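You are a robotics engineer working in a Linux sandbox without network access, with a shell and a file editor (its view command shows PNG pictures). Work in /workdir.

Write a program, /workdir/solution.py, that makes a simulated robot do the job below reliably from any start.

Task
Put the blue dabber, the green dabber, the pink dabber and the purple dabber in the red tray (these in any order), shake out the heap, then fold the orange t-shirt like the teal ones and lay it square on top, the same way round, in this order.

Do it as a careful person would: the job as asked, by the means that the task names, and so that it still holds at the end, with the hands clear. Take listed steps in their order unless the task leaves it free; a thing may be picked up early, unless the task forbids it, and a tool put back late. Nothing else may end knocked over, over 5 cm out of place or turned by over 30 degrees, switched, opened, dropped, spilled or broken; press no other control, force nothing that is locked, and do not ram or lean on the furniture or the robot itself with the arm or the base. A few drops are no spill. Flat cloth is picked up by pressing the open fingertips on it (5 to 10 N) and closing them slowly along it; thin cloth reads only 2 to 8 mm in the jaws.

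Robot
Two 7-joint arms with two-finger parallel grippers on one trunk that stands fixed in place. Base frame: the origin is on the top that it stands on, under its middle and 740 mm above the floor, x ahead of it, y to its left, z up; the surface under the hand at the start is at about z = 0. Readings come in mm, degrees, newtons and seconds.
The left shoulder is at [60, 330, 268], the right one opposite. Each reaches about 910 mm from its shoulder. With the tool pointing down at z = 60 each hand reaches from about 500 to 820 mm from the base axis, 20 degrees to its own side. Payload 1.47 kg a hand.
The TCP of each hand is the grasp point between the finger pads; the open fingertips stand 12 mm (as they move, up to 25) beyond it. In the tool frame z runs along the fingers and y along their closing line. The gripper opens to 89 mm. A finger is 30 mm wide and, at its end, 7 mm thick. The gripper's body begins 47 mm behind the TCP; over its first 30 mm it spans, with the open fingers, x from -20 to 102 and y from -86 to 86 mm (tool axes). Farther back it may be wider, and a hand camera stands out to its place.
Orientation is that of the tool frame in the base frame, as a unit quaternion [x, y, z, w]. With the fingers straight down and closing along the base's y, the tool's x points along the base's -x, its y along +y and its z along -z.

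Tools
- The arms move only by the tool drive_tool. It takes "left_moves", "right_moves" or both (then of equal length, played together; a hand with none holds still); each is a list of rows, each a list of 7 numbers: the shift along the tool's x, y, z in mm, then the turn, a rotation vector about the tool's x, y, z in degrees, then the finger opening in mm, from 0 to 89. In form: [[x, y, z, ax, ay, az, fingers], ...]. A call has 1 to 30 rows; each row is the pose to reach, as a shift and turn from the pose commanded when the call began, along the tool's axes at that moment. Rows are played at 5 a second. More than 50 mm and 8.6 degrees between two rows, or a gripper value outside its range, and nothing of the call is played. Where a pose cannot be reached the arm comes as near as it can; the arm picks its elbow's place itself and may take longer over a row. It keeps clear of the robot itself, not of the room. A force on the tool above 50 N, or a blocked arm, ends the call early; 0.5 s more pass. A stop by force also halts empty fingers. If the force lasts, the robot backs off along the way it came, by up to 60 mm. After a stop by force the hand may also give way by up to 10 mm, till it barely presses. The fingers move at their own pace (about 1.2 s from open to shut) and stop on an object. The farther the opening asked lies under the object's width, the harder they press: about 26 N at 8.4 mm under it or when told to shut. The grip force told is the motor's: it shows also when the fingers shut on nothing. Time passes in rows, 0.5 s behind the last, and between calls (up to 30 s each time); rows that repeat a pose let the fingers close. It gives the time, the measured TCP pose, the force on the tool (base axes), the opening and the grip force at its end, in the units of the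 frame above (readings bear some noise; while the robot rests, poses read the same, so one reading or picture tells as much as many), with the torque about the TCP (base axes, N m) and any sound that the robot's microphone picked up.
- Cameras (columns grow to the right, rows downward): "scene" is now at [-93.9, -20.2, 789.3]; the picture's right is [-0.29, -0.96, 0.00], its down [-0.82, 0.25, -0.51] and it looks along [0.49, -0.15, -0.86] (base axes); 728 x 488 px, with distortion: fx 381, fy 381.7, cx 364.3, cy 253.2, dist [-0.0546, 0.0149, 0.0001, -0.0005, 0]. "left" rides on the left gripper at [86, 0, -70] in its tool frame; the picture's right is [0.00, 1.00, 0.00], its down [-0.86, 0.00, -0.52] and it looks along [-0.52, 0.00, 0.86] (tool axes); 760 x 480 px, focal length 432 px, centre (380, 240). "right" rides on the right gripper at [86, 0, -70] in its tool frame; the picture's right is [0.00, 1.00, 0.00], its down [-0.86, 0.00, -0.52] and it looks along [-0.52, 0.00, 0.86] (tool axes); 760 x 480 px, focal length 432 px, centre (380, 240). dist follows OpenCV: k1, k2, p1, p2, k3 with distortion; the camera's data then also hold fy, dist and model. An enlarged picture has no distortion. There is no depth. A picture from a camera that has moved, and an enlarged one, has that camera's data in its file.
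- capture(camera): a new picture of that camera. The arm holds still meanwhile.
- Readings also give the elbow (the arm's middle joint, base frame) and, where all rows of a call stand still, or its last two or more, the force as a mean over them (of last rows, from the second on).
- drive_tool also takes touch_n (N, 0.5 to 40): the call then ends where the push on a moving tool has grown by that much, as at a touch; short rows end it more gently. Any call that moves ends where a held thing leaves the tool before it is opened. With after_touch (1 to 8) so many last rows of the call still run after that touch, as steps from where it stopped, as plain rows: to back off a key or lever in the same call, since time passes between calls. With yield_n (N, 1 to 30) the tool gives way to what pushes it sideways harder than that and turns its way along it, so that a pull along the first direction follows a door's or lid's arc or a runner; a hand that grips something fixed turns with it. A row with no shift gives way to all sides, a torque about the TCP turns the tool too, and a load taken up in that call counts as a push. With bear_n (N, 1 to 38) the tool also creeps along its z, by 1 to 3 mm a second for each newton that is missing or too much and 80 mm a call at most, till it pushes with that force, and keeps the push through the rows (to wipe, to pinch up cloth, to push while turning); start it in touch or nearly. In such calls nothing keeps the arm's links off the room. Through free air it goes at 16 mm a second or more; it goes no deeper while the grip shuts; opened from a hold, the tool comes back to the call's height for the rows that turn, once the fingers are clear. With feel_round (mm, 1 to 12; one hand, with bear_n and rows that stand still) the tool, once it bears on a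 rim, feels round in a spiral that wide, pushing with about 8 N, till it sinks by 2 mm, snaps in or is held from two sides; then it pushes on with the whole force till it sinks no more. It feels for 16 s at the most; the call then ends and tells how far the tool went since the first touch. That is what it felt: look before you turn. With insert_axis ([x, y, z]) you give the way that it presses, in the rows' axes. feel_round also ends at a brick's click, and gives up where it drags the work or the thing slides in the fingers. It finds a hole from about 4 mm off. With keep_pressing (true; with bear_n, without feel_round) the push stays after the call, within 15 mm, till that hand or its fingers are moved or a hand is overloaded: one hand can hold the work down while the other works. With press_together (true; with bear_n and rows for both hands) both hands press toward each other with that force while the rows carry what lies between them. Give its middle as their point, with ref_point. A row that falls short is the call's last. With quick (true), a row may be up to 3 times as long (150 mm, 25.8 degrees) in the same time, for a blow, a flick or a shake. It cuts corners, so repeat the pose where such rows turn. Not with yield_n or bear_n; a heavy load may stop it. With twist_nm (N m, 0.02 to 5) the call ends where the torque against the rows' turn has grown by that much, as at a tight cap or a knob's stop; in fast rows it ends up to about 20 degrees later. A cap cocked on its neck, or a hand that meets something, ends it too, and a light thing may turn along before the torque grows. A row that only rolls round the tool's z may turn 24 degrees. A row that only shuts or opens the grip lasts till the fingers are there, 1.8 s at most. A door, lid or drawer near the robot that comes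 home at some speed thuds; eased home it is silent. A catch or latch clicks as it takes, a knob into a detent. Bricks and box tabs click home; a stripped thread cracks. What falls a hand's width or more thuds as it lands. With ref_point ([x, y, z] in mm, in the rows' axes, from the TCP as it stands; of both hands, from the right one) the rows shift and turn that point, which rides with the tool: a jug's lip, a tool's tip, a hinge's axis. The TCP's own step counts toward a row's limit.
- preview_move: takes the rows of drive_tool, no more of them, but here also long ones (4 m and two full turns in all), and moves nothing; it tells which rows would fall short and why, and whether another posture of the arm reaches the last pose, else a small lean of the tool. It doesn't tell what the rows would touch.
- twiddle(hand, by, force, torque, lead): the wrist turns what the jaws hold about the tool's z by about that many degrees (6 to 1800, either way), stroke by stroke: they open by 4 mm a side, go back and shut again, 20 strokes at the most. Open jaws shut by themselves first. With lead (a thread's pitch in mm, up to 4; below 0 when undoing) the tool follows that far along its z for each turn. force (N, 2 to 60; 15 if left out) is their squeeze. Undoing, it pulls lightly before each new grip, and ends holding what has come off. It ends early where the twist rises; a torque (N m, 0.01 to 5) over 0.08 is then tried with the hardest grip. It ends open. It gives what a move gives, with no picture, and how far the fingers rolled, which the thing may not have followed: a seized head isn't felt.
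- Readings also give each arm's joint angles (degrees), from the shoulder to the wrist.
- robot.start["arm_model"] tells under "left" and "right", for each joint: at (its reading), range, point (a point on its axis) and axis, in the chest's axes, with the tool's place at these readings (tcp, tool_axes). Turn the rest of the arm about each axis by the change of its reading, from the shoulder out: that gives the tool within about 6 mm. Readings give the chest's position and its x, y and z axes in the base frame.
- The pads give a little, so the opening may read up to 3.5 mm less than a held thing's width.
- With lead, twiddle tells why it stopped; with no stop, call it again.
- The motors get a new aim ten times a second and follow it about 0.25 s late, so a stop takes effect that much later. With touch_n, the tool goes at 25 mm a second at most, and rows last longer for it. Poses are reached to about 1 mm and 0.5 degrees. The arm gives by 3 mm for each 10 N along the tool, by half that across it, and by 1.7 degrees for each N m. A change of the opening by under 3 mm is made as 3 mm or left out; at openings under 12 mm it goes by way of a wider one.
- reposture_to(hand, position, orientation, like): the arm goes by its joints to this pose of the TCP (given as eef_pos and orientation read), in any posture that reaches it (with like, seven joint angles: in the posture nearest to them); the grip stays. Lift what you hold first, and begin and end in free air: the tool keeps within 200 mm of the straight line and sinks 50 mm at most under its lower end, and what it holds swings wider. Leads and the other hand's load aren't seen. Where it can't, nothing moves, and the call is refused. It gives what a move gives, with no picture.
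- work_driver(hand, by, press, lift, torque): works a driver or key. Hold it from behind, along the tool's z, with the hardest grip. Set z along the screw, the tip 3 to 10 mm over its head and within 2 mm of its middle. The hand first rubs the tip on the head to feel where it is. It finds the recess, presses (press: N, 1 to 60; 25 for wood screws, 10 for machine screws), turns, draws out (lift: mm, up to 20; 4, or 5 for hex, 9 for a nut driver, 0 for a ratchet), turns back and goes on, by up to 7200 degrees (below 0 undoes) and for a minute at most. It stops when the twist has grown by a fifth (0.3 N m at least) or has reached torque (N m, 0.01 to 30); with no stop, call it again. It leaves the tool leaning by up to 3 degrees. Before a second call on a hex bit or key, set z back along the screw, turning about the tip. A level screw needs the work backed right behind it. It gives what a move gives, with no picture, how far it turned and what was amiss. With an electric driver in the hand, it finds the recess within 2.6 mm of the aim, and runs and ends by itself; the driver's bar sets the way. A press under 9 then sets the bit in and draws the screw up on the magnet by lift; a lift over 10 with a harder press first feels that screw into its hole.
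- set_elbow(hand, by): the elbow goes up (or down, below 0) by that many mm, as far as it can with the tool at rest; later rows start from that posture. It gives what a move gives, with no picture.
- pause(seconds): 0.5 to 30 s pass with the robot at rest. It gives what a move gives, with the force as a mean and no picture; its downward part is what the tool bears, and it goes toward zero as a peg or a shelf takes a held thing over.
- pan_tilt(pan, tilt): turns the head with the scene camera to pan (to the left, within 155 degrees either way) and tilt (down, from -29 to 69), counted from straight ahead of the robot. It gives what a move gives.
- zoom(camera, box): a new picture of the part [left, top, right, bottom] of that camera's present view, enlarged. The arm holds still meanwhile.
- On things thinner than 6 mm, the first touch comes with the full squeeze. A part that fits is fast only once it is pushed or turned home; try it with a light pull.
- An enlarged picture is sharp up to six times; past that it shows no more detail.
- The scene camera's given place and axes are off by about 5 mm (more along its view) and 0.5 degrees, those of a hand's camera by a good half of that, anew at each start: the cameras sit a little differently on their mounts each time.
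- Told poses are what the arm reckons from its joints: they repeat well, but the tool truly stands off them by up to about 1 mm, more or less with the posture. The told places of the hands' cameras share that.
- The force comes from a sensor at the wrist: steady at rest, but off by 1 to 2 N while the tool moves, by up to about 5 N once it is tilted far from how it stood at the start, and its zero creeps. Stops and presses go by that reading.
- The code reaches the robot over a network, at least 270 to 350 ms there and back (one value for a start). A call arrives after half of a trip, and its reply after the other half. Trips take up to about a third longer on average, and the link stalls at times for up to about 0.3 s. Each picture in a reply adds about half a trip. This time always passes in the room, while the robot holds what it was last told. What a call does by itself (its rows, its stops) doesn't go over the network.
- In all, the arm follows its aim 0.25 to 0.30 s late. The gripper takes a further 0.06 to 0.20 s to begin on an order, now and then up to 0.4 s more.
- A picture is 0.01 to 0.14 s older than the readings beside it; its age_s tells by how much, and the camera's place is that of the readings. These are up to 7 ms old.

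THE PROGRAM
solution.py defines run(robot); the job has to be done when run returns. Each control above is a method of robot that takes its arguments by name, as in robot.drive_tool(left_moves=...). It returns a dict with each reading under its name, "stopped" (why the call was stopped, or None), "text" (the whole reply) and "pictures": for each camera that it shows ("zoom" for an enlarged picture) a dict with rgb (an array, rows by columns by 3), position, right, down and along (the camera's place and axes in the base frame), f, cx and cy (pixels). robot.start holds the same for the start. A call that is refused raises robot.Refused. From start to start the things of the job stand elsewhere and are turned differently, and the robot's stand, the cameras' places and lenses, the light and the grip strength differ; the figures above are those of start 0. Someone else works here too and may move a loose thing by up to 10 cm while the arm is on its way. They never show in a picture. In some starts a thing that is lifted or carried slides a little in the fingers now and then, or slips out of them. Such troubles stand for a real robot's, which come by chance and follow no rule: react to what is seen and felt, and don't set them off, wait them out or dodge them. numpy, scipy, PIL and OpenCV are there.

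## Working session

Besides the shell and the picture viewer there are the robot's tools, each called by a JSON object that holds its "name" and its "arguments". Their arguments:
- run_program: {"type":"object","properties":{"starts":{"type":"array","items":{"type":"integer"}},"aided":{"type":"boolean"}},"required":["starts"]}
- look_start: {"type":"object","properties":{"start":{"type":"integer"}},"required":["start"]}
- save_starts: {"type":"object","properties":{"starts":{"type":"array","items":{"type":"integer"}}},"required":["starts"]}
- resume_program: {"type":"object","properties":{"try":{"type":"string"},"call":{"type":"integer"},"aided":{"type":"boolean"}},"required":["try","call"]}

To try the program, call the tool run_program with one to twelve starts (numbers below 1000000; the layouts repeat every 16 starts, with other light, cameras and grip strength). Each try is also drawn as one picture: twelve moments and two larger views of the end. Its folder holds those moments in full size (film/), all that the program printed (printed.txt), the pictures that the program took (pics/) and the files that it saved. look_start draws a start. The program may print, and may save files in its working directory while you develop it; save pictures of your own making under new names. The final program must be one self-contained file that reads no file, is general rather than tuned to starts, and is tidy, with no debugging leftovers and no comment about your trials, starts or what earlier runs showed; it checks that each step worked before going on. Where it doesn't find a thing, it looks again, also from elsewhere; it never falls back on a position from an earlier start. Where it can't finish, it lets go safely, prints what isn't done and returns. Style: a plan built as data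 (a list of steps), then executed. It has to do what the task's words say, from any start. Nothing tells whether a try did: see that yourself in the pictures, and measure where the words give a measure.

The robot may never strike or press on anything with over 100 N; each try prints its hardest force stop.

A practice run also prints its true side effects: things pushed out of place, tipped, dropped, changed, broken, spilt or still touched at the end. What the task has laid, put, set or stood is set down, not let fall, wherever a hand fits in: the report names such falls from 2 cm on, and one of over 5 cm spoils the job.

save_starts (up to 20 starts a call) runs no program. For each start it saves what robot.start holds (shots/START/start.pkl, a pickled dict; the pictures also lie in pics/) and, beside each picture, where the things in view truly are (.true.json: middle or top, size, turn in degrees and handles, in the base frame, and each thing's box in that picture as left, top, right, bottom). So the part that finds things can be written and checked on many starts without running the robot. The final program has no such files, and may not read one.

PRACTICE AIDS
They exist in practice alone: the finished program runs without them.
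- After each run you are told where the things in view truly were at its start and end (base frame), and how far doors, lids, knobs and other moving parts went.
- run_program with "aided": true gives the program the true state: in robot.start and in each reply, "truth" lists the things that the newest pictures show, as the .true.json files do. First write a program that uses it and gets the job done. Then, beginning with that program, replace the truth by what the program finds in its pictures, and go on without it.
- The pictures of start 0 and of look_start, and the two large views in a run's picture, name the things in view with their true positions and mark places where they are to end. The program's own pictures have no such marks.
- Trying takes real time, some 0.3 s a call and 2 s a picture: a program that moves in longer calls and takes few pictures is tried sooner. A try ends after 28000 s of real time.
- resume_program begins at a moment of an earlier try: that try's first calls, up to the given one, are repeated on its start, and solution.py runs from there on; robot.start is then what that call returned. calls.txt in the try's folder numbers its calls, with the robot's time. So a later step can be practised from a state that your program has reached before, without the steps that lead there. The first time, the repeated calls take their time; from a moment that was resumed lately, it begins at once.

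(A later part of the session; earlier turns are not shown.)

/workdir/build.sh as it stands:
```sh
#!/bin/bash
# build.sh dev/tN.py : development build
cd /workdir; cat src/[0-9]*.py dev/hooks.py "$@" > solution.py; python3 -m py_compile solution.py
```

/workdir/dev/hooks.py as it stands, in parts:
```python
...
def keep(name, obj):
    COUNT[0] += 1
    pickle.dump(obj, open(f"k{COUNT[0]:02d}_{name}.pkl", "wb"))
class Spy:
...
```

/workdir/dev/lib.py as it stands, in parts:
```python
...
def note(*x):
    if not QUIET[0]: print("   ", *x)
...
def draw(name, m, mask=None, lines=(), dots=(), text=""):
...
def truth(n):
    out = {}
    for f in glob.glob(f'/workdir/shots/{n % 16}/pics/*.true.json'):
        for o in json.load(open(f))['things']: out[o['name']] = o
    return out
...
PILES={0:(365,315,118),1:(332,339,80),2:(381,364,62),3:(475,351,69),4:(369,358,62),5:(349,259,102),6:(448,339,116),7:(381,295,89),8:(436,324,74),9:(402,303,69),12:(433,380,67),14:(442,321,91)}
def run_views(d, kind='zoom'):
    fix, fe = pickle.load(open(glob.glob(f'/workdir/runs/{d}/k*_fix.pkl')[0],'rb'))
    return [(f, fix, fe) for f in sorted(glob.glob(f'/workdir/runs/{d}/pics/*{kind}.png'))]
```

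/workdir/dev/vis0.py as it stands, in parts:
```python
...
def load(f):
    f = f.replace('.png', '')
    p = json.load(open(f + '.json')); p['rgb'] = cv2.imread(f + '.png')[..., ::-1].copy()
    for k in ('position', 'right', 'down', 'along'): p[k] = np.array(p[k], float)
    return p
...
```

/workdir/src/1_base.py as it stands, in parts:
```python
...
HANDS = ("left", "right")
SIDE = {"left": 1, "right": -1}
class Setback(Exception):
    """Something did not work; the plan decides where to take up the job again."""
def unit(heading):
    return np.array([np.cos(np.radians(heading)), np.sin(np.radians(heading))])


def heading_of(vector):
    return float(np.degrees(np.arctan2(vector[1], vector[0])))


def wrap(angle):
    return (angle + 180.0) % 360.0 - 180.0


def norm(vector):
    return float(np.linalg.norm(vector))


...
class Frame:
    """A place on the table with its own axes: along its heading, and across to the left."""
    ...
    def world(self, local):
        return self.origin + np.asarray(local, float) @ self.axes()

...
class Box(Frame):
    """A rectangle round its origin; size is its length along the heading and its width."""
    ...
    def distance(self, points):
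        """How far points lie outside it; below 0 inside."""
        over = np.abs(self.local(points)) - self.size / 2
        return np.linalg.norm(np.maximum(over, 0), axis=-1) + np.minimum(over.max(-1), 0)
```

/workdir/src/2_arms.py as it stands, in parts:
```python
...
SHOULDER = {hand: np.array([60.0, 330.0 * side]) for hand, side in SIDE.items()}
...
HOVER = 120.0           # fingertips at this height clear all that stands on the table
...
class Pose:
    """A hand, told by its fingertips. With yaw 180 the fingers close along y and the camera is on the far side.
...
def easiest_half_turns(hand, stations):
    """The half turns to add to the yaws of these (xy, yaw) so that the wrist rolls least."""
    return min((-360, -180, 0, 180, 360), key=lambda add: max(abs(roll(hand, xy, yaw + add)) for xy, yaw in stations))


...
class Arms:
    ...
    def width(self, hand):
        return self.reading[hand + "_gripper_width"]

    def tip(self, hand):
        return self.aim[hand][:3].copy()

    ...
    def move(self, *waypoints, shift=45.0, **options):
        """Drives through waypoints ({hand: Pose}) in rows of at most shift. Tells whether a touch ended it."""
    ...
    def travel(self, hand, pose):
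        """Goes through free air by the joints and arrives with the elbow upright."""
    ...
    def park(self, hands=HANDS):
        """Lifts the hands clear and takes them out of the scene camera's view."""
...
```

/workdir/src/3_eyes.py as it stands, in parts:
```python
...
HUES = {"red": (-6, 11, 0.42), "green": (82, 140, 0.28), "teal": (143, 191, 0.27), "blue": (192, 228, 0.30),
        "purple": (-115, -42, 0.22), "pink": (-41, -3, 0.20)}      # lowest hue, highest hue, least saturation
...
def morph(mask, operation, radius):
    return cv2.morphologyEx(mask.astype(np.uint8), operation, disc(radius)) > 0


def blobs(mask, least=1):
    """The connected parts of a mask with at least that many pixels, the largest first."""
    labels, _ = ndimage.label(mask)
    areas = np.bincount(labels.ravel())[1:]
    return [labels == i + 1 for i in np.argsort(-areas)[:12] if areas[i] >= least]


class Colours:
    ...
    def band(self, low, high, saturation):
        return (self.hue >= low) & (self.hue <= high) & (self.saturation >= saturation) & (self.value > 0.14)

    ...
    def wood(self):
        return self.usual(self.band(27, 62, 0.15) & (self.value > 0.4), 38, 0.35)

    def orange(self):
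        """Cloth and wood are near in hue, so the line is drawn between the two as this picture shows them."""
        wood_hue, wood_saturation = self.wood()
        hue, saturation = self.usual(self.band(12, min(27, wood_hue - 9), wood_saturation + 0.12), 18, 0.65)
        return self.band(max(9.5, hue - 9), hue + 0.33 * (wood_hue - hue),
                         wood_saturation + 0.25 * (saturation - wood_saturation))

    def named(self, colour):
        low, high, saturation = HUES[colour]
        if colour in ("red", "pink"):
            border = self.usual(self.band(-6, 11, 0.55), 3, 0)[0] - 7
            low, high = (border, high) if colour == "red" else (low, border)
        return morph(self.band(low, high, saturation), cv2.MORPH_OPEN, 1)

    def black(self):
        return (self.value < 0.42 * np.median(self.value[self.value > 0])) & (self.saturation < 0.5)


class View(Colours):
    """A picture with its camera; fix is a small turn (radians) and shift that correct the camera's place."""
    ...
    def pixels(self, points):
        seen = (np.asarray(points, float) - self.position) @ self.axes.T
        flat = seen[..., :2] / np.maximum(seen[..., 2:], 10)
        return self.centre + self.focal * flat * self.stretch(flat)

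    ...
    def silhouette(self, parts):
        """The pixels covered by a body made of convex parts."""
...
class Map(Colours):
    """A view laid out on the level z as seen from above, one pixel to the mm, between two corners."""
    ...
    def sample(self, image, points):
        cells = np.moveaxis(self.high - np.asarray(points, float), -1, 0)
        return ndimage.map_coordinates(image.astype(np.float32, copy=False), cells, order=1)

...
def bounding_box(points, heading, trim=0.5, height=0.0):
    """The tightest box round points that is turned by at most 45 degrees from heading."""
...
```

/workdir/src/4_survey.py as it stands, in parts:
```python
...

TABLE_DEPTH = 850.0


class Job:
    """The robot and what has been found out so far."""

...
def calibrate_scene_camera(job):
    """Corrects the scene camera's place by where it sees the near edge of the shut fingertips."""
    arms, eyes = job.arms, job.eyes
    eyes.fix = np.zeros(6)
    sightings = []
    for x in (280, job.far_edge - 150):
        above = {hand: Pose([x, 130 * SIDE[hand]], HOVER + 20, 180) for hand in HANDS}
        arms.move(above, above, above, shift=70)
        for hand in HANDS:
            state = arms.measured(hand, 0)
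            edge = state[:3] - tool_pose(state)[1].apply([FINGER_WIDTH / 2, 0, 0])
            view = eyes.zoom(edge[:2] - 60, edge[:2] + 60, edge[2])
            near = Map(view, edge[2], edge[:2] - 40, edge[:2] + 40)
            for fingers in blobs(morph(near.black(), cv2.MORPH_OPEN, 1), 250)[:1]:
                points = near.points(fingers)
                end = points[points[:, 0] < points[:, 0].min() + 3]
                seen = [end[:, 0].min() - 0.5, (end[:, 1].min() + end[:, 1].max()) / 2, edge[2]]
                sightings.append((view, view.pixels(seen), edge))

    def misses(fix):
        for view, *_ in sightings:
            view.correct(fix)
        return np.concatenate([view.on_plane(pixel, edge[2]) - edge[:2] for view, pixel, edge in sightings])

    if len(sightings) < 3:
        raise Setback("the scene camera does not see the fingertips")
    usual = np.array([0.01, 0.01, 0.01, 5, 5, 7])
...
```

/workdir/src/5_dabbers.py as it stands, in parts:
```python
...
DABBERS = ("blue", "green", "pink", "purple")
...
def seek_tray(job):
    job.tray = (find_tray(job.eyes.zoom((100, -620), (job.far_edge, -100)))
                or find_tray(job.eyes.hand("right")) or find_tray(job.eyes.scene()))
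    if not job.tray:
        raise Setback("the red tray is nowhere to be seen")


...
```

View /workdir/pics/a.png

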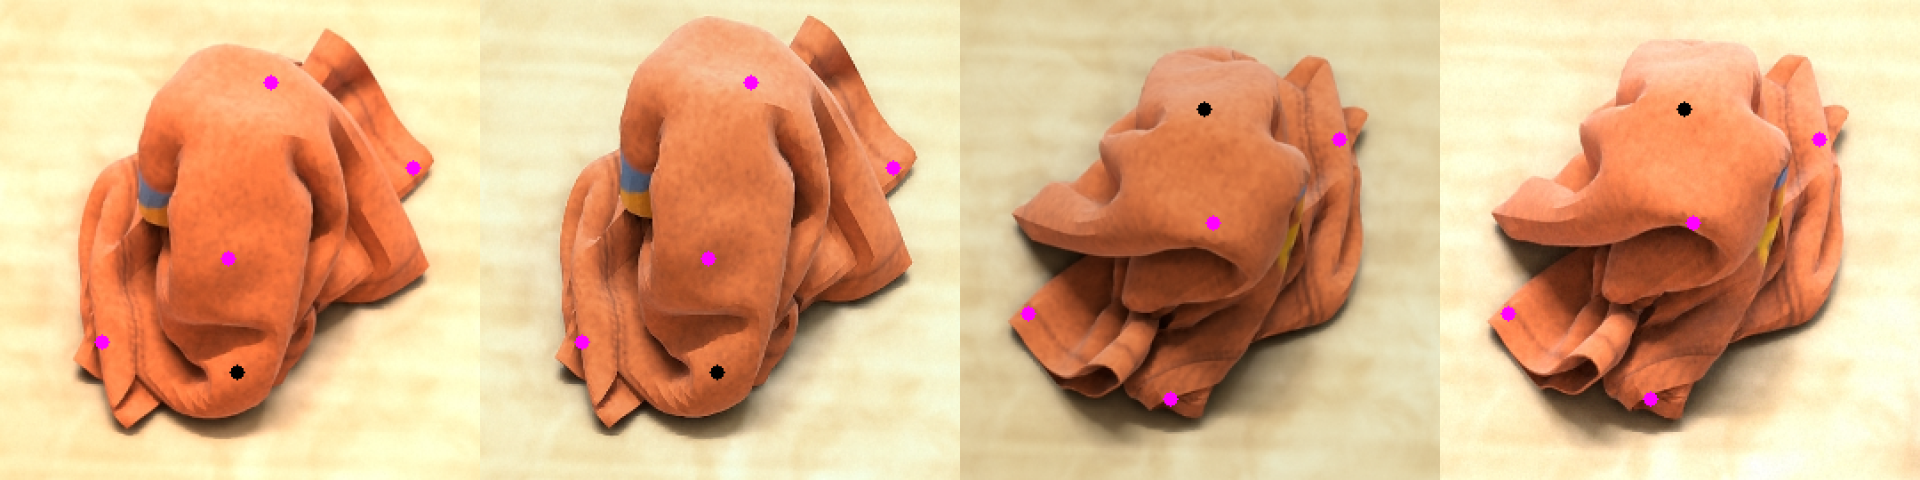

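```bash
cd /workdir; python3 - <<'E'
s=open('src/3_eyes.py').read()
s=s.replace('''        return (self.value < 0.42 * np.median(self.value[self.value > 0])) & (self.saturation < 0.5)
''','''        return (self.value < 0.42 * np.percentile(self.value, 75)) & ~self.band(*HUES["teal"])
''')
open('src/3_eyes.py','w').write(s)
s=open('src/4_survey.py').read()
s=s.replace('''    for x in (280, job.far_edge - 150):
        above = {hand: Pose([x, 130 * SIDE[hand]], HOVER + 20, 180) for hand in HANDS}
''','''    for x, y in ((280, 130), (job.far_edge - 150, 130), (job.far_edge - 100, 170), (240, 110)):
        if len(sightings) >= 4:
            break
        above = {hand: Pose([x, y * SIDE[hand]], HOVER + 25, 180) for hand in HANDS}
''')
s=s.replace('''                sightings.append((view, view.pixels(seen), edge))
''','''                if 8 <= np.ptp(end[:, 1]) <= 16:
                    sightings.append((view, view.pixels(seen), edge))
''')
s+='''

def find_pile(job):
    """The top shirt of the teal pile, heading from collar to fold. Its print marks its middle line."""
    for look in (lambda: job.eyes.zoom((100, -100), (job.far_edge, job.arms.side_wall)), job.eyes.scene,
                 lambda: job.eyes.hand("left")):
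        view = look()
        for teal in blobs(view.named("teal"), 1500)[:2]:
            middle = view.middle(teal, PILE_TOP)
            top = job.eyes.map(middle - 190, middle + 190, PILE_TOP)
            shirts = blobs(ndimage.binary_fill_holes(top.named("teal")), 20000)
            for water in blobs(top.named("blue") & shirts[0], 600)[:1] if shirts else ():
                rim = cv2.convexHull(top.points(water).astype(np.float32))
                centre, _, heading = cv2.fitEllipse(rim)
                points = top.points(shirts[0])
                if (centre - points.mean(0)) @ unit(heading) < 0:
                    heading += 180
                frame = Frame(np.array(centre), wrap(heading))
                local = frame.local(points)
                fold = local[np.abs(local[:, 1]) < 50, 0].max() + FOLD_BULGE
                job.pile = Box(frame.world([fold - FOLDED_SIZE[0] / 2, 0]), frame.heading, FOLDED_SIZE, PILE_HEIGHT)
                note("pile", job.pile, fold)  #DEV
                return
    raise Setback("the teal pile is nowhere to be seen")


def find_palette(job):
    """The white palette, which the shirt has to stay clear of. Only a pale patch of its size counts."""
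    table = job.eyes.map((200, -620), (job.far_edge - 12, -60), 6)
    for patch in blobs(morph(table.saturation < 0.5 * table.wood()[1], cv2.MORPH_OPEN, 4), 9000):
        box = bounding_box(table.points(patch), 0)
        if 110 < box.size.min() and box.size.max() < 185 and box.origin[0] > 290:
            job.palette = box
    note("palette", job.palette)  #DEV


def survey_things(job):
    job.arms.park()
    seek_tray(job)
    find_palette(job)
    find_pile(job)
'''
s=s.replace('''TABLE_DEPTH = 850.0
''','''TABLE_DEPTH = 850.0
FOLDED_SIZE = np.array([229.0, 189.0])
PILE_HEIGHT, PILE_TOP = 42.0, 33.0      # at its collar end, and at its print
FOLD_BULGE = 8.0                        # a fold reaches this far beyond the edge that is seen from the near side
''')
open('src/4_survey.py','w').write(s)
E
cat > src/6_cloth.py <<'E'


# ----------------------------------------------------------------------------- seeing and pinching cloth

CLOTH_Z = 4.0
SHIRT_LENGTH, HEM_WIDTH = 440.0, 300.0


class Cloth:
    """The orange shirt as the scene camera shows it on the level z, between two corners."""

    def __init__(self, eyes, low, high, z=CLOTH_Z):
        self.window = low, high, z
        self.map = eyes.map(*self.window)
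        self.orange = morph(self.map.orange(), cv2.MORPH_OPEN, 2)
        printed = self.map.band(30, 62, 0.55) | self.map.named("blue")
        parts = blobs(morph(self.orange, cv2.MORPH_CLOSE, 3), 5000)
        if not parts:
            raise Setback("the orange t-shirt is not in view")
        hull = np.zeros(printed.shape, np.uint8)
        cv2.fillConvexPoly(hull, cv2.convexHull(np.argwhere(parts[0])[:, ::-1].astype(np.int32)), 1)
        self.mask = blobs(ndimage.binary_fill_holes(morph(parts[0] | printed & (hull > 0), cv2.MORPH_CLOSE, 3)))[0]
        self.points, self.outline = self.map.points(self.mask), self.map.outline(self.mask)
        self.middle = self.points.mean(0)
        self.shows_print = np.count_nonzero(self.map.named("blue") & self.mask) > 400
        self.whole = not (self.mask[[0, -1]].any() or self.mask[:, [0, -1]].any())

    def covers(self, points):
        return self.map.sample(self.mask, points) > 0.5

    def edge(self, start, heading, breadth=10):
        """How far the cloth reaches from start along a heading, in the mean over a strip."""
        local = Frame(start, heading).local(self.points)
        reaches = [local[np.abs(local[:, 1] - across) < 1, 0].max(initial=0) for across in range(-breadth, breadth + 1, 2)]
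        return float(np.median(reaches))

    def has_moved(self, eyes):
        """Arms in the way can only hide cloth, so it has moved if some shows where there was none."""
        fresh = eyes.map(*self.window).orange() & ~morph(self.mask | self.orange, cv2.MORPH_DILATE, 6)
        return np.count_nonzero(morph(fresh, cv2.MORPH_OPEN, 3)) > 500


def see_shirt(job):
    job.arms.park()
    try:
        cloth = Cloth(job.eyes, (30, -340), (job.far_edge + 30, 340))
        if cloth.whole:
            return cloth
    except Setback:
        pass
    return Cloth(job.eyes, (-100, -750), (job.far_edge + 80, job.arms.side_wall))


@dataclass
class Grip:
    """The inner finger stands on the cloth at xy; the other closes on it from the heading outward."""
    xy: np.ndarray
    outward: float
    yaw: float

    def pose(self, z, opening):
        return Pose(self.xy + unit(self.outward) * max(opening, 5) / 2, z, self.yaw, opening)


def holding(arms):
    return [hand for hand in HANDS if arms.width(hand) > arms.aim[hand][6] + 1]


def check_hold(arms, hands=HANDS):
    if set(hands) - set(holding(arms)):
        raise Setback("the fingers do not hold the cloth")


def pinch(job, cloth, grips, opening=40, z=6, force=7, hover=HOVER):
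    """Presses the open fingertips on the cloth and closes them slowly along it."""
    arms = job.arms

    def poses(height, width):
        return {hand: grip.pose(height, width) for hand, grip in grips.items()}

    for hand, pose in poses(hover, opening).items():
        arms.travel(hand, pose)
    if cloth.has_moved(job.eyes):
        raise Setback("the shirt has been moved")
    arms.move(poses(hover, opening), poses(hover, opening), poses(z + 22, opening), shift=35)
    arms.move(poses(z, opening), shift=8)
    arms.move(*[poses(z, width) for width in (*[opening] * 3, *range(opening - 7, 8, -7), 0)], bear_n=force)
    check_hold(arms, grips)
E
cat > src/7_shake.py <<'E'


# --------------------------------------------------------------------------------------- shaking out

SHAKE_X = 330.0
SIDEWAYS = 88.0
HEM_BITE, HEM_INSET = 30.0, 22.0


class Pair:
    """Both hands holding one edge: the left hand is to the left of the heading, and the jaws close along it."""

    def __init__(self, job, points, later):
        self.arms = job.arms
        self.middle = (points["left"] + points["right"]) / 2
        self.heading = wrap(heading_of(points["left"] - points["right"]) - 90)
        self.span = norm(points["left"] - points["right"])
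        stations = [(self.middle, self.heading), *later]
        self.turns = {hand: 180 + easiest_half_turns(hand, [(self.place(hand, *at), at[1] + 180) for at in stations])
                      for hand in HANDS}

    def place(self, hand, middle, heading):
        return middle + SIDE[hand] * self.span / 2 * unit(heading + 90)

    def at(self, middle, heading, z, opening=0):
        return {hand: Pose(self.place(hand, middle, heading), z, heading + self.turns[hand], opening) for hand in HANDS}

    def swing(self, first, last):
        """Waypoints from one (middle, heading, z) to another along which the hands keep their distance."""
        count = 1 + int(abs(last[1] - first[1]) / 15)
        return [self.at(*(a + (b - a) * k / count for a, b in zip(first, last))) for k in range(1, count + 1)]

    def carry(self, *waypoints, **options):
        self.arms.move(*waypoints, **options)
        check_hold(self.arms)

    def stretch(self, middle, z, widest, force, slack):
        """Parts the hands till the cloth pulls, then eases off."""
        self.span = widest
        self.carry(self.at(middle, 0, z), touch_n=force)
        self.span = norm((self.arms.tip("left") - self.arms.tip("right"))[:2]) - slack
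        note("span", self.span + slack)  #DEV

    def shake(self, middle, z):
        self.carry(*[self.at(middle, 0, z + rise) for rise in (0, 90, 0, 90, 0, 0)], shift=110)

    def release(self):
        self.arms.move({hand: self.arms.pose(hand, opening=40) for hand in HANDS})
        self.arms.park()


def free_middle(job):
    """The place ahead of the robot that is farthest from the things to its left and right."""
    places = np.array([[SHAKE_X, y] for y in range(-100, 101, 5)])
    return places[np.argmax(clearance(job, places))]


def clearance(job, points):
    return np.min([box.distance(points) - margin for box, margin in
                   ((job.pile, 12), (job.tray, 0), (job.palette, -5)) if box], axis=0)


def print_faces_robot(job, middle, z):
    """Whether the blue of the print shows on the shirt that hangs from the height z."""
    view = job.eyes.scene()
    sheet = view.silhouette([[[middle[0], middle[1] + y, height] for y in (-110, 110) for height in (z - 360, z)]])
    cloth = morph(view.orange(), cv2.MORPH_CLOSE, 25)
    note("print", np.count_nonzero(view.named("blue") & sheet & cloth))  #DEV
    return np.count_nonzero(view.named("blue") & sheet & cloth) > 25


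def lay_for_new_grip(pair, middle, heading, z):
    """Draws the hanging shirt over the table while lowering it, so that its lower part lies open."""
    ahead = unit(heading)
    pair.carry(*pair.swing((middle, 0, z), (middle + 150 * ahead, heading, z - 100)),
               pair.at(middle + 150 * ahead, heading, 285), pair.at(middle - 140 * ahead, heading, 20))
    pair.release()


def farthest_corners(cloth, heading):
    """The two corners of the outline that lie farthest apart, above all across the heading."""
    corners = cv2.convexHull(cloth.outline.astype(np.float32))[:, 0].astype(float)
    local = Frame(cloth.middle, heading).local(corners) * [0.7, 1]
    ends = max(combinations(range(len(corners)), 2), key=lambda two: norm(local[two[0]] - local[two[1]]))
    return dict(zip(HANDS, sorted(corners[list(ends)], key=lambda corner: -corner[1])))


def spread_by_corners(job, cloth):
    """Lifts the shirt by two far corners, stretches and shakes it. Tells whether it now lies front up."""
    corners = farthest_corners(cloth, 0)
    points = {hand: xy + 16 * unit(heading_of(cloth.middle - xy)) for hand, xy in corners.items()}
    draw("corners", cloth.map, cloth.mask, dots=points.values())  #DEV
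    middle, z = free_middle(job), 445
    pair = Pair(job, points, [(middle, 0), (middle, SIDEWAYS)])
    grips = {hand: Grip(xy - 22 * unit(pair.heading), pair.heading, pair.heading + pair.turns[hand])
             for hand, xy in points.items()}
    pinch(job, cloth, grips, opening=44, z=9, hover=HOVER + 30)
    lifted = (pair.middle - 20 * unit(pair.heading), pair.heading, 175)
    pair.carry(pair.at(*lifted), *pair.swing(lifted, (middle, 0, z)))
    pair.stretch(middle, z, 560, 3, 20)
    pair.shake(middle, z)
    front_down = print_faces_robot(job, middle, z)
    lay_for_new_grip(pair, middle, SIDEWAYS if front_down and pair.span < 400 else 0, z)
    return not front_down


def find_hem(cloth):
    """The two ends of the straight edge that has a seam running just inside it, or None."""
    shade = np.log(cloth.map.value + 0.05)
    outline = cv2.approxPolyDP(cloth.outline.astype(np.float32), 3, True)[:, 0].astype(float)
    best, hem = 0.0, None
    for a, b in combinations(outline, 2):
        length = norm(b - a)
        if not 0.72 * HEM_WIDTH < length < 1.12 * HEM_WIDTH:
            continue
        if Frame(a, heading_of(b - a)).local(cloth.middle)[1] < 0:
            a, b = b, a
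        depths = np.arange(-24, 60)
        grid = Frame(a, heading_of(b - a)).world(np.stack(np.meshgrid(np.arange(8, length - 8, 2), depths, indexing="ij"), -1))
        inside = cloth.covers(grid)
        border = np.argmax(inside, axis=1)
        straight = (border > 0) & (border < 48)
        if straight.mean() < 0.8:
            continue
        inward = np.minimum(border, 48)[:, None] + np.arange(32)
        strip = ndimage.uniform_filter1d(np.take_along_axis(cloth.map.sample(shade, grid), inward, 1), 5, axis=0)
        dip = np.minimum(strip[:, :-8], strip[:, 8:]) - strip[:, 4:-4]
        seam = (dip[:, 4:20].max(1) > 0.015) & straight
        level = np.abs(np.gradient(ndimage.uniform_filter1d(border.astype(float), 5))) < 1
        score = 2 * (np.count_nonzero(seam & level) - np.count_nonzero(~level)) + 0.2 * length
        if seam.mean() > 0.6 and score > best:
            best, hem = score, (a, b)
            note("hem", a, b, round(length), round(seam.mean(), 2), round(score), np.median(dip[:, 4:20].max(1)).round(3), np.median(dip[:, 4:20].argmax(1)) + 8)  #DEV
    return hem
E
cat > /tmp/c.py <<'E'
exec(open('/workdir/dev/lib.py').read())
class FE:
    def __init__(s,f,fix=np.zeros(6)): s.v=View(load(f),fix)
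    def map(s,l,h,z): return Map(s.v,z,l,h)
    def zoom(s,l,h,z=0): return s.v
    def scene(s): return s.v
import time
for f in sorted(glob.glob('runs/00[3-8]_*/pics/*zoom.png')):
    try: c=Cloth(FE(f),(30,-340),(620,340))
    except Setback: continue
    if len(c.points)<35000: continue
    L=[]; note=lambda *x: L.append(x)
    t=time.time(); h=find_hem(c); print(f,len(c.points),round(time.time()-t,2),*(L[-1] if L else ()))
    draw('',c.map,c.mask,dots=h or (),text=f[5:-9])
sheet('a',5,380)
for n,(x,y,h) in PILES.items():
    R=run_views(f'012_start{n}')
    class J: eyes=FE(*R[4][:2]); far_edge=R[4][2]; palette=None
    J.arms=type('A',(),{'side_wall':680})
    find_pile(J); J.eyes=FE(*R[5][:2]); find_palette(J)
    print(n,Frame(np.array([x,y]),h-90).local(J.pile.origin),round(J.pile.heading-h+90,1), J.palette and (J.palette.origin-truth(n)['white palette']['centre'][:2],J.palette.size))
E
python3 /tmp/c.py
```

```text
runs/004_start0/pics/020_zoom.png 82032 0.16 hem [454. -95.] [402. 189.] 289 0.8 278 0.034 13.0
runs/004_start1/pics/020_zoom.png 101224 0.13 hem [ 461. -181.] [471. 103.] 284 0.92 293 0.074 12.0
runs/006_start0/pics/021_zoom.png 90393 0.12 hem [427. 120.] [120.  80.] 310 0.82 304 0.031 14.0
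runs/006_start0/pics/038_zoom.png 139528 0.12 hem [ 96. 110.] [ 107. -175.] 285 0.72 227 0.025 17.0
runs/006_start1/pics/021_zoom.png 104062 0.13 hem [ 473. -164.] [468. 111.] 275 0.99 309 0.072 13.0
runs/006_start1/pics/037_zoom.png 39160 0.09
runs/006_start11/pics/020_zoom.png 106629 0.19 hem [ 467. -168.] [463. 100.] 268 0.96 294 0.081 13.0
runs/006_start11/pics/036_zoom.png 51902 0.15 hem [473. 137.] [ 451. -180.] 318 0.62 206 0.093 17.0
runs/006_start3/pics/020_zoom.png 52560 0.06
runs/007_start0/pics/039_zoom.png 139819 0.11
runs/007_start0/pics/055_zoom.png 110470 0.07
runs/007_start0/pics/071_zoom.png 79648 0.02
runs/008_start0/pics/073_zoom.png 79518 0.01
runs/008_start0/pics/088_zoom.png 39922 0.02
0 [-1.3 -2.4] 1.6 (array([-3.4,  3.4]), array([137.1, 157.7]))
1 [-0.4 -2.6] 1.6 (array([-0.7,  1.5]), array([137.8, 159. ]))
2 [ 1.8 -0.4] 1.3 (array([-1.7,  0.9]), array([139.8, 158.8]))
3 [ 1.3 -0.5] 1.1 (array([ 0.2, -0.5]), array([139.5, 159.5]))
4 [ 1.  -3.4] 0.8 (array([ 1.1, -0.1]), array([138.3, 159.4]))
5 [-0.1 -2.3] 1.5 (array([0.2, 1.4]), array([157. , 138.3]))
6 [-10.2   1.1] 1.7 (array([-5.8,  6.8]), array([130.2, 156.9]))
7 [ 0.6 -0.1] 0.7 (array([-0.3, -0.8]), array([138.8, 158.8]))
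8 [ 0.9 -0.8] 1.3 (array([-0.8, -0.3]), array([137.8, 158.2]))
9 [ 0.1 -0.4] 1.1 (array([-1.9,  1. ]), array([137.3, 158.5]))
12 [-0.1 -1. ] 1.5 (array([-2.3,  0.5]), array([137.7, 158.7]))
14 [-0.8 -1.4] 1.2 (array([ 0.2, -0.3]), array([139.3, 159.5]))
```

View /workdir/pics/a.png

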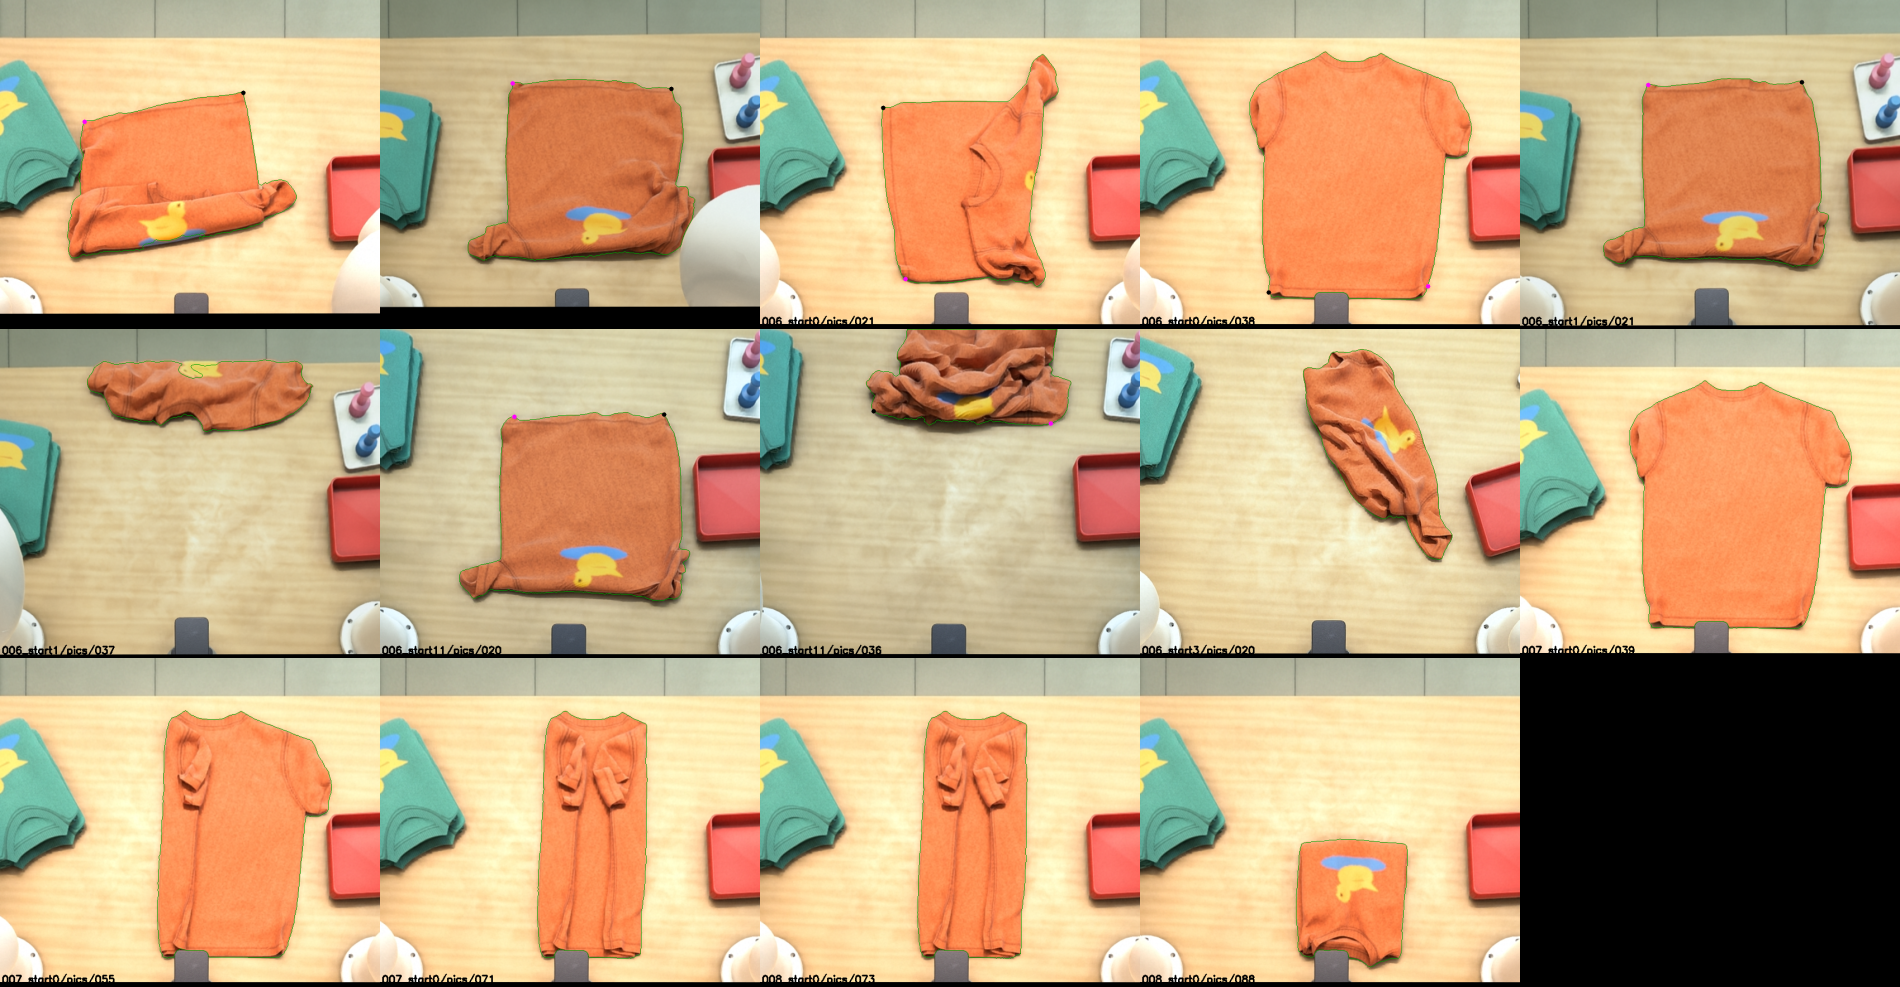

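```bash
cd /workdir; cat >> src/7_shake.py <<'E'


def flat_place(job):
    """Where the shirt has the most room to lie flat: a frame at the middle of its hem, heading to the collar."""
    half = np.array([[0, 150], [130, 160], [265, 165], [275, 205], [340, 205], [400, 140], [SHIRT_LENGTH, 55]])
    shape = np.vstack([half, half * [1, -1]])

    def merit(frame):
        points = frame.world(shape)
        cramped = [45 - clearance(job, points), 3 * (points[:, 0] - job.far_edge + 25), 2 * (85 - points[:, 0]),
                   *[190 - np.linalg.norm(points - SHOULDER[hand], axis=1) for hand in HANDS]]
        return -(np.maximum(cramped, 0) ** 2).sum() - 8 * frame.heading ** 2 - 0.2 * (frame.origin[0] - 135) ** 2

    return max((Frame(np.array([x, y], float), heading) for x, y, heading in
                product(range(85, 190, 10), range(-120, 121, 5), range(-12, 13, 3))), key=merit)


def lay_by_hem(job, cloth, hem, front_up):
    """Lifts the shirt by the hem, shakes it, and lays it flat on its front if it hangs the right way round."""
    edge = Frame((hem[0] + hem[1]) / 2, heading_of(hem[1] - hem[0]) + 90)
    ends = []
    for side in (1, -1):
        across = side * (min(cloth.edge(edge.world([32, 0]), edge.heading + 90 * side, 4), 0.55 * HEM_WIDTH) - HEM_INSET)
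        ends.append(edge.world([40 + HEM_BITE - cloth.edge(edge.world([40, across]), edge.heading + 180, 6), across]))
    wanted = wrap(edge.heading + 180 * front_up)
    heading = wanted if abs(wanted) < 112 else wrap(wanted + 180)
    points = dict(zip(HANDS, sorted(ends, key=lambda xy: -xy @ unit(heading + 90))))
    draw("hem", cloth.map, cloth.mask, dots=points.values())  #DEV

    place, middle, z = flat_place(job), free_middle(job), 475
    near, far = place.world([HEM_BITE - 4, 0]), place.world([SHIRT_LENGTH, 0])
    note("place", place, "heading", heading)  #DEV
    pair = Pair(job, points, [(middle, 0), (near, place.heading)])
    pinch(job, cloth, {hand: Grip(xy, edge.heading + 180, pair.heading + pair.turns[hand]) for hand, xy in points.items()},
          opening=44, z=8)
    pair.carry(pair.at(pair.middle + 40 * unit(edge.heading), pair.heading, 125), pair.at(middle, pair.heading, z),
               *pair.swing((middle, pair.heading, z), (middle, 0, z)))
    pair.stretch(middle, z, 400, 2, 12)
    pair.shake(middle, z)
    if not print_faces_robot(job, middle, z):
        lay_for_new_grip(pair, middle, SIDEWAYS, z)
        return True
    pair.carry(pair.at(far, place.heading, z - 10), pair.at(far, place.heading, 375), pair.at(near, place.heading, 11))
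    pair.release()
    return False


def flat_shirt(cloth):
    """The frame (middle of the hem, heading to the collar) of a shirt that lies open on its front, or None."""
    box = bounding_box(cloth.points, 0)
    frame = Frame(cloth.middle, box.heading if abs(box.heading) < 20 else 0)
    for _ in range(3):
        hem = [cloth.edge(frame.world([60, across]), frame.heading + 180) for across in (-95, 95)]
        frame = Frame(frame.world([60 - np.mean(hem), 0]), frame.heading)
        stations = np.arange(50, 240, 20)
        left, right = np.array([[cloth.edge(frame.world([along, 0]), frame.heading + turn, 2) for along in stations]
                                for turn in (90, -90)])
        slope, offset = np.polyfit(stations, (left - right) / 2, 1)
        frame = Frame(frame.world([0, offset]), frame.heading + np.degrees(np.arctan(slope)))
    top = np.array([100 + cloth.edge(frame.world([100, across]), frame.heading) for across in (-105, -55, 0, 55, 105)])
    note("flat?", frame, "hem", hem, "widths", left + right, "top", top, cloth.shows_print)  #DEV
    is_open = (np.abs(left + right - HEM_WIDTH - 5).max() < 28 and abs(hem[0] - hem[1]) < 22
               and np.abs(top - (SHIRT_LENGTH - np.array([32, 6, 14, 6, 32]))).max() < 22)
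    return frame if is_open and not cloth.shows_print and abs(frame.heading) < 25 else None


def shake_out(job):
    """Shakes the shirt out, whatever its state, till it lies open and flat on its front."""
    front_up = None
    for _ in range(10):
        survey_things(job)
        cloth = see_shirt(job)
        job.shirt = flat_shirt(cloth)
        if job.shirt:
            return
        hem = find_hem(cloth) if len(cloth.points) > 55000 else None
        if hem:
            front_up = lay_by_hem(job, cloth, hem, cloth.shows_print if front_up is None else front_up)
        else:
            front_up = spread_by_corners(job, cloth)
    raise Setback("the shirt does not come to lie flat")
E
cat > src/8_fold.py <<'E'


# ------------------------------------------------------------------------------------------- folding

HALF_WIDTH = FOLDED_SIZE[1] / 2 - 4     # the fold itself takes up a little


def fold_side(job, side):
    """Folds one side in with its sleeve: one hand takes it near the hem, the other at the sleeve."""
    arms, shirt = job.arms, job.shirt
    cloth = see_shirt(job)
    outward = shirt.heading + 90 * side
    stations = {"left": (50, 22), "right": (SHIRT_LENGTH - 100, 32)}       # from the hem, and bite
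    flap = {hand: cloth.edge(shirt.world([along, 0]), outward) - bite - HALF_WIDTH
            for hand, (along, bite) in stations.items()}
    grips = {hand: Grip(shirt.world([along, side * (HALF_WIDTH + flap[hand])]), outward, 180 + shirt.heading)
             for hand, (along, _) in stations.items()}
    draw("side", cloth.map, cloth.mask, [shirt.world([[0, -HALF_WIDTH], [440, -HALF_WIDTH], [440, HALF_WIDTH], [0, HALF_WIDTH]])], [g.xy for g in grips.values()])  #DEV
    pinch(job, cloth, grips, z=5)

    def poses(across, z, opening=0):
        return {hand: Pose(shirt.world([along, side * (HALF_WIDTH + across(flap[hand]))]), z(flap[hand]),
                           grips[hand].yaw, opening) for hand, (along, _) in stations.items()}

    arms.move(*[poses(lambda d: 4 + (d - 4) * np.cos(t), lambda d: 3 + 9 * t / np.pi + 0.8 * d * np.sin(t))
                for t in np.linspace(0, np.pi, 9)[1:]])
    check_hold(arms)
    arms.move(*[poses(lambda d: 2 - d, lambda d: 14, 20)] * 3)
    arms.move(poses(lambda d: -28 - d, lambda d: 16, 20), poses(lambda d: -38 - d, lambda d: 70, 20), shift=15)


def fold_in_half(job):
    """Takes the strip by its shoulders and lays them on the hem."""
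    arms = job.arms
    cloth = see_shirt(job)
    strip = bounding_box(cloth.points, job.shirt.heading)
    note("strip", strip)  #DEV
    grips, landing = {}, {}
    for hand, side in SIDE.items():
        def beside(along):
            return strip.world([0, side * (cloth.edge(strip.world([along, 0]), strip.heading + 90 * side) - 24)])
        upper, lower = beside(SHIRT_LENGTH / 2 - 60), beside(50 - SHIRT_LENGTH / 2)
        grips[hand] = Grip(upper + (cloth.edge(upper, strip.heading) - 26) * unit(strip.heading),
                           strip.heading, strip.heading + 180 + 90 * side)
        landing[hand] = lower - (cloth.edge(lower, strip.heading + 180) - 24) * unit(strip.heading)
    draw("half", cloth.map, cloth.mask, [strip.corners()], [g.xy for g in grips.values()] + list(landing.values()))  #DEV
    pinch(job, cloth, grips, z=6)

    def poses(share, z, opening=0, further=0):
        return {hand: Pose(grip.xy + share * (landing[hand] - grip.xy) - further * unit(strip.heading), z,
                           grip.yaw - 30 * share * SIDE[hand], opening) for hand, grip in grips.items()}

    arms.move(*[poses((1 - np.cos(t)) / 2, 3 + 18 * t / np.pi + 140 * np.sin(t)) for t in np.linspace(0, np.pi, 15)[1:]])
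    check_hold(arms)
    arms.move(*[poses(1, 22, 24, 6)] * 3)
    arms.move(poses(1, 24, 24, 30), poses(1, 80, 24, 35), shift=15)


def lay_on_pile(job):
    """Pinches all layers at the collar end, lets the packet hang, and drapes it on the pile from the far end."""
    arms = job.arms
    cloth = see_shirt(job)
    find_pile(job)
    cloth = Cloth(job.eyes, cloth.middle - 200, cloth.middle + 200, 10)
    packet = bounding_box(cloth.points, job.shirt.heading)
    length = cloth.edge(packet.origin, packet.heading, 50) + packet.size[0] / 2 - 42       # from the grips to the fold
    held = Frame(packet.world([42 - packet.size[0] / 2, 0]), packet.heading)
    offsets = {hand: np.array([0, side * (packet.size[1] / 2 - 30)]) for hand, side in SIDE.items()}
    note("packet", packet, length)  #DEV

    def grips(frame):
        return {hand: Grip(frame.world(offsets[hand]), frame.heading + 180 - 20 * side, frame.heading + 180 + 70 * side)
                for hand, side in SIDE.items()}

    def poses(frame, along, z, opening=0):
        return {hand: grip.pose(z, opening) for hand, grip in grips(Frame(frame.world([along, 0]), frame.heading)).items()}

    draw("packet", cloth.map, cloth.mask, [packet.corners()], [g.xy for g in grips(held).values()])  #DEV
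    pinch(job, cloth, grips(held), opening=60, z=15, force=9)
    arms.move(*[poses(held, along, z) for along, z in ((5, 40), (50, 120), (140, 190), (160, 250))])
    check_hold(arms)
    pile = job.pile
    end = pile.size[0] / 2 - 4 - length
    first, last = held.world([160, 0]), pile.world([end + 161, 0])
    arms.move(*[poses(Frame(first + k * (last - first), held.heading + k * (pile.heading - held.heading)), 0, 250)
                for k in np.linspace(0, 1, 7)[1:]])
    check_hold(arms)
    arms.move(*[poses(pile, end + 161 * (1 - np.sin(t)), 51 + 145 * np.cos(t)) for t in np.linspace(0, np.pi / 2, 10)])
    check_hold(arms)
    arms.move(*[poses(pile, end, 51, opening) for opening in (24, 36, 48, 60, 60)], poses(pile, end, 75, 60), poses(pile, end, 150, 60))


def check_pile(job):
    job.arms.park()
    cloth = Cloth(job.eyes, job.pile.origin - 190, job.pile.origin + 190, 50)
    packet = bounding_box(cloth.points, job.pile.heading)
    note("final", packet, job.pile.local(packet.corners()))  #DEV
    draw("final", cloth.map, cloth.mask, [job.pile.corners()])  #DEV
E
cat > src/9_plan.py <<'E'


# ------------------------------------------------------------------------------------------ the plan

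@dataclass
class Step:
    name: str
    action: Callable
    arguments: tuple = ()
    back_to: str = None     # where to take up the job if this step fails; left out, the step is tried again
    tries: int = 4


SHAKE = "shake out the heap and lay the shirt flat"
PLAN = [
    Step("look round", survey_room),
    Step("calibrate the scene camera", calibrate_scene_camera),
    *[Step(f"put the {colour} dabber in the red tray", stow_dabber, (colour,)) for colour in DABBERS],
    Step("see that all dabbers are in the tray", check_dabbers),
    Step(SHAKE, shake_out, tries=8),
    Step("fold in the left side", fold_side, (1,), SHAKE),
    Step("fold in the right side", fold_side, (-1,), SHAKE),
    Step("fold the shirt in half", fold_in_half, (), SHAKE),
    Step("lay it on the teal pile", lay_on_pile, (), SHAKE),
    Step("see that it lies square on the pile", check_pile, (), SHAKE),
]


def let_go(job):
    arms = job.arms
    arms.move({hand: arms.pose(hand, opening=50) for hand in HANDS})
    arms.park()


def execute(job, plan):
    names = [step.name for step in plan]
    failures = dict.fromkeys(names, 0)
    index = 0
    while index < len(plan):
        step = plan[index]
        try:
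            note("STEP", step.name)  #DEV
            step.action(job, *step.arguments)
            index += 1
        except (Setback, job.arms.robot.Refused) as trouble:
            print(f"{step.name}: {trouble}")
            note("SETBACK", trouble)  #DEV
            let_go(job)
            failures[step.name] += 1
            if failures[step.name] >= step.tries:
                print("Not done: " + "; ".join(names[index:]))
                return
            index = names.index(step.back_to or step.name)


def run(robot):
    execute(Job(robot), PLAN)
E
cat > dev/t3.py <<'E'

def run(robot):
    robot = Spy(robot)
    job = Job(robot)
    for s in PLAN: s.tries = 1
    execute(job, PLAN[:2]); keep("fix", (job.eyes.fix, job.far_edge))
    execute(job, PLAN[7:])
E
./build.sh dev/t3.py
```

```text
(no output)
```

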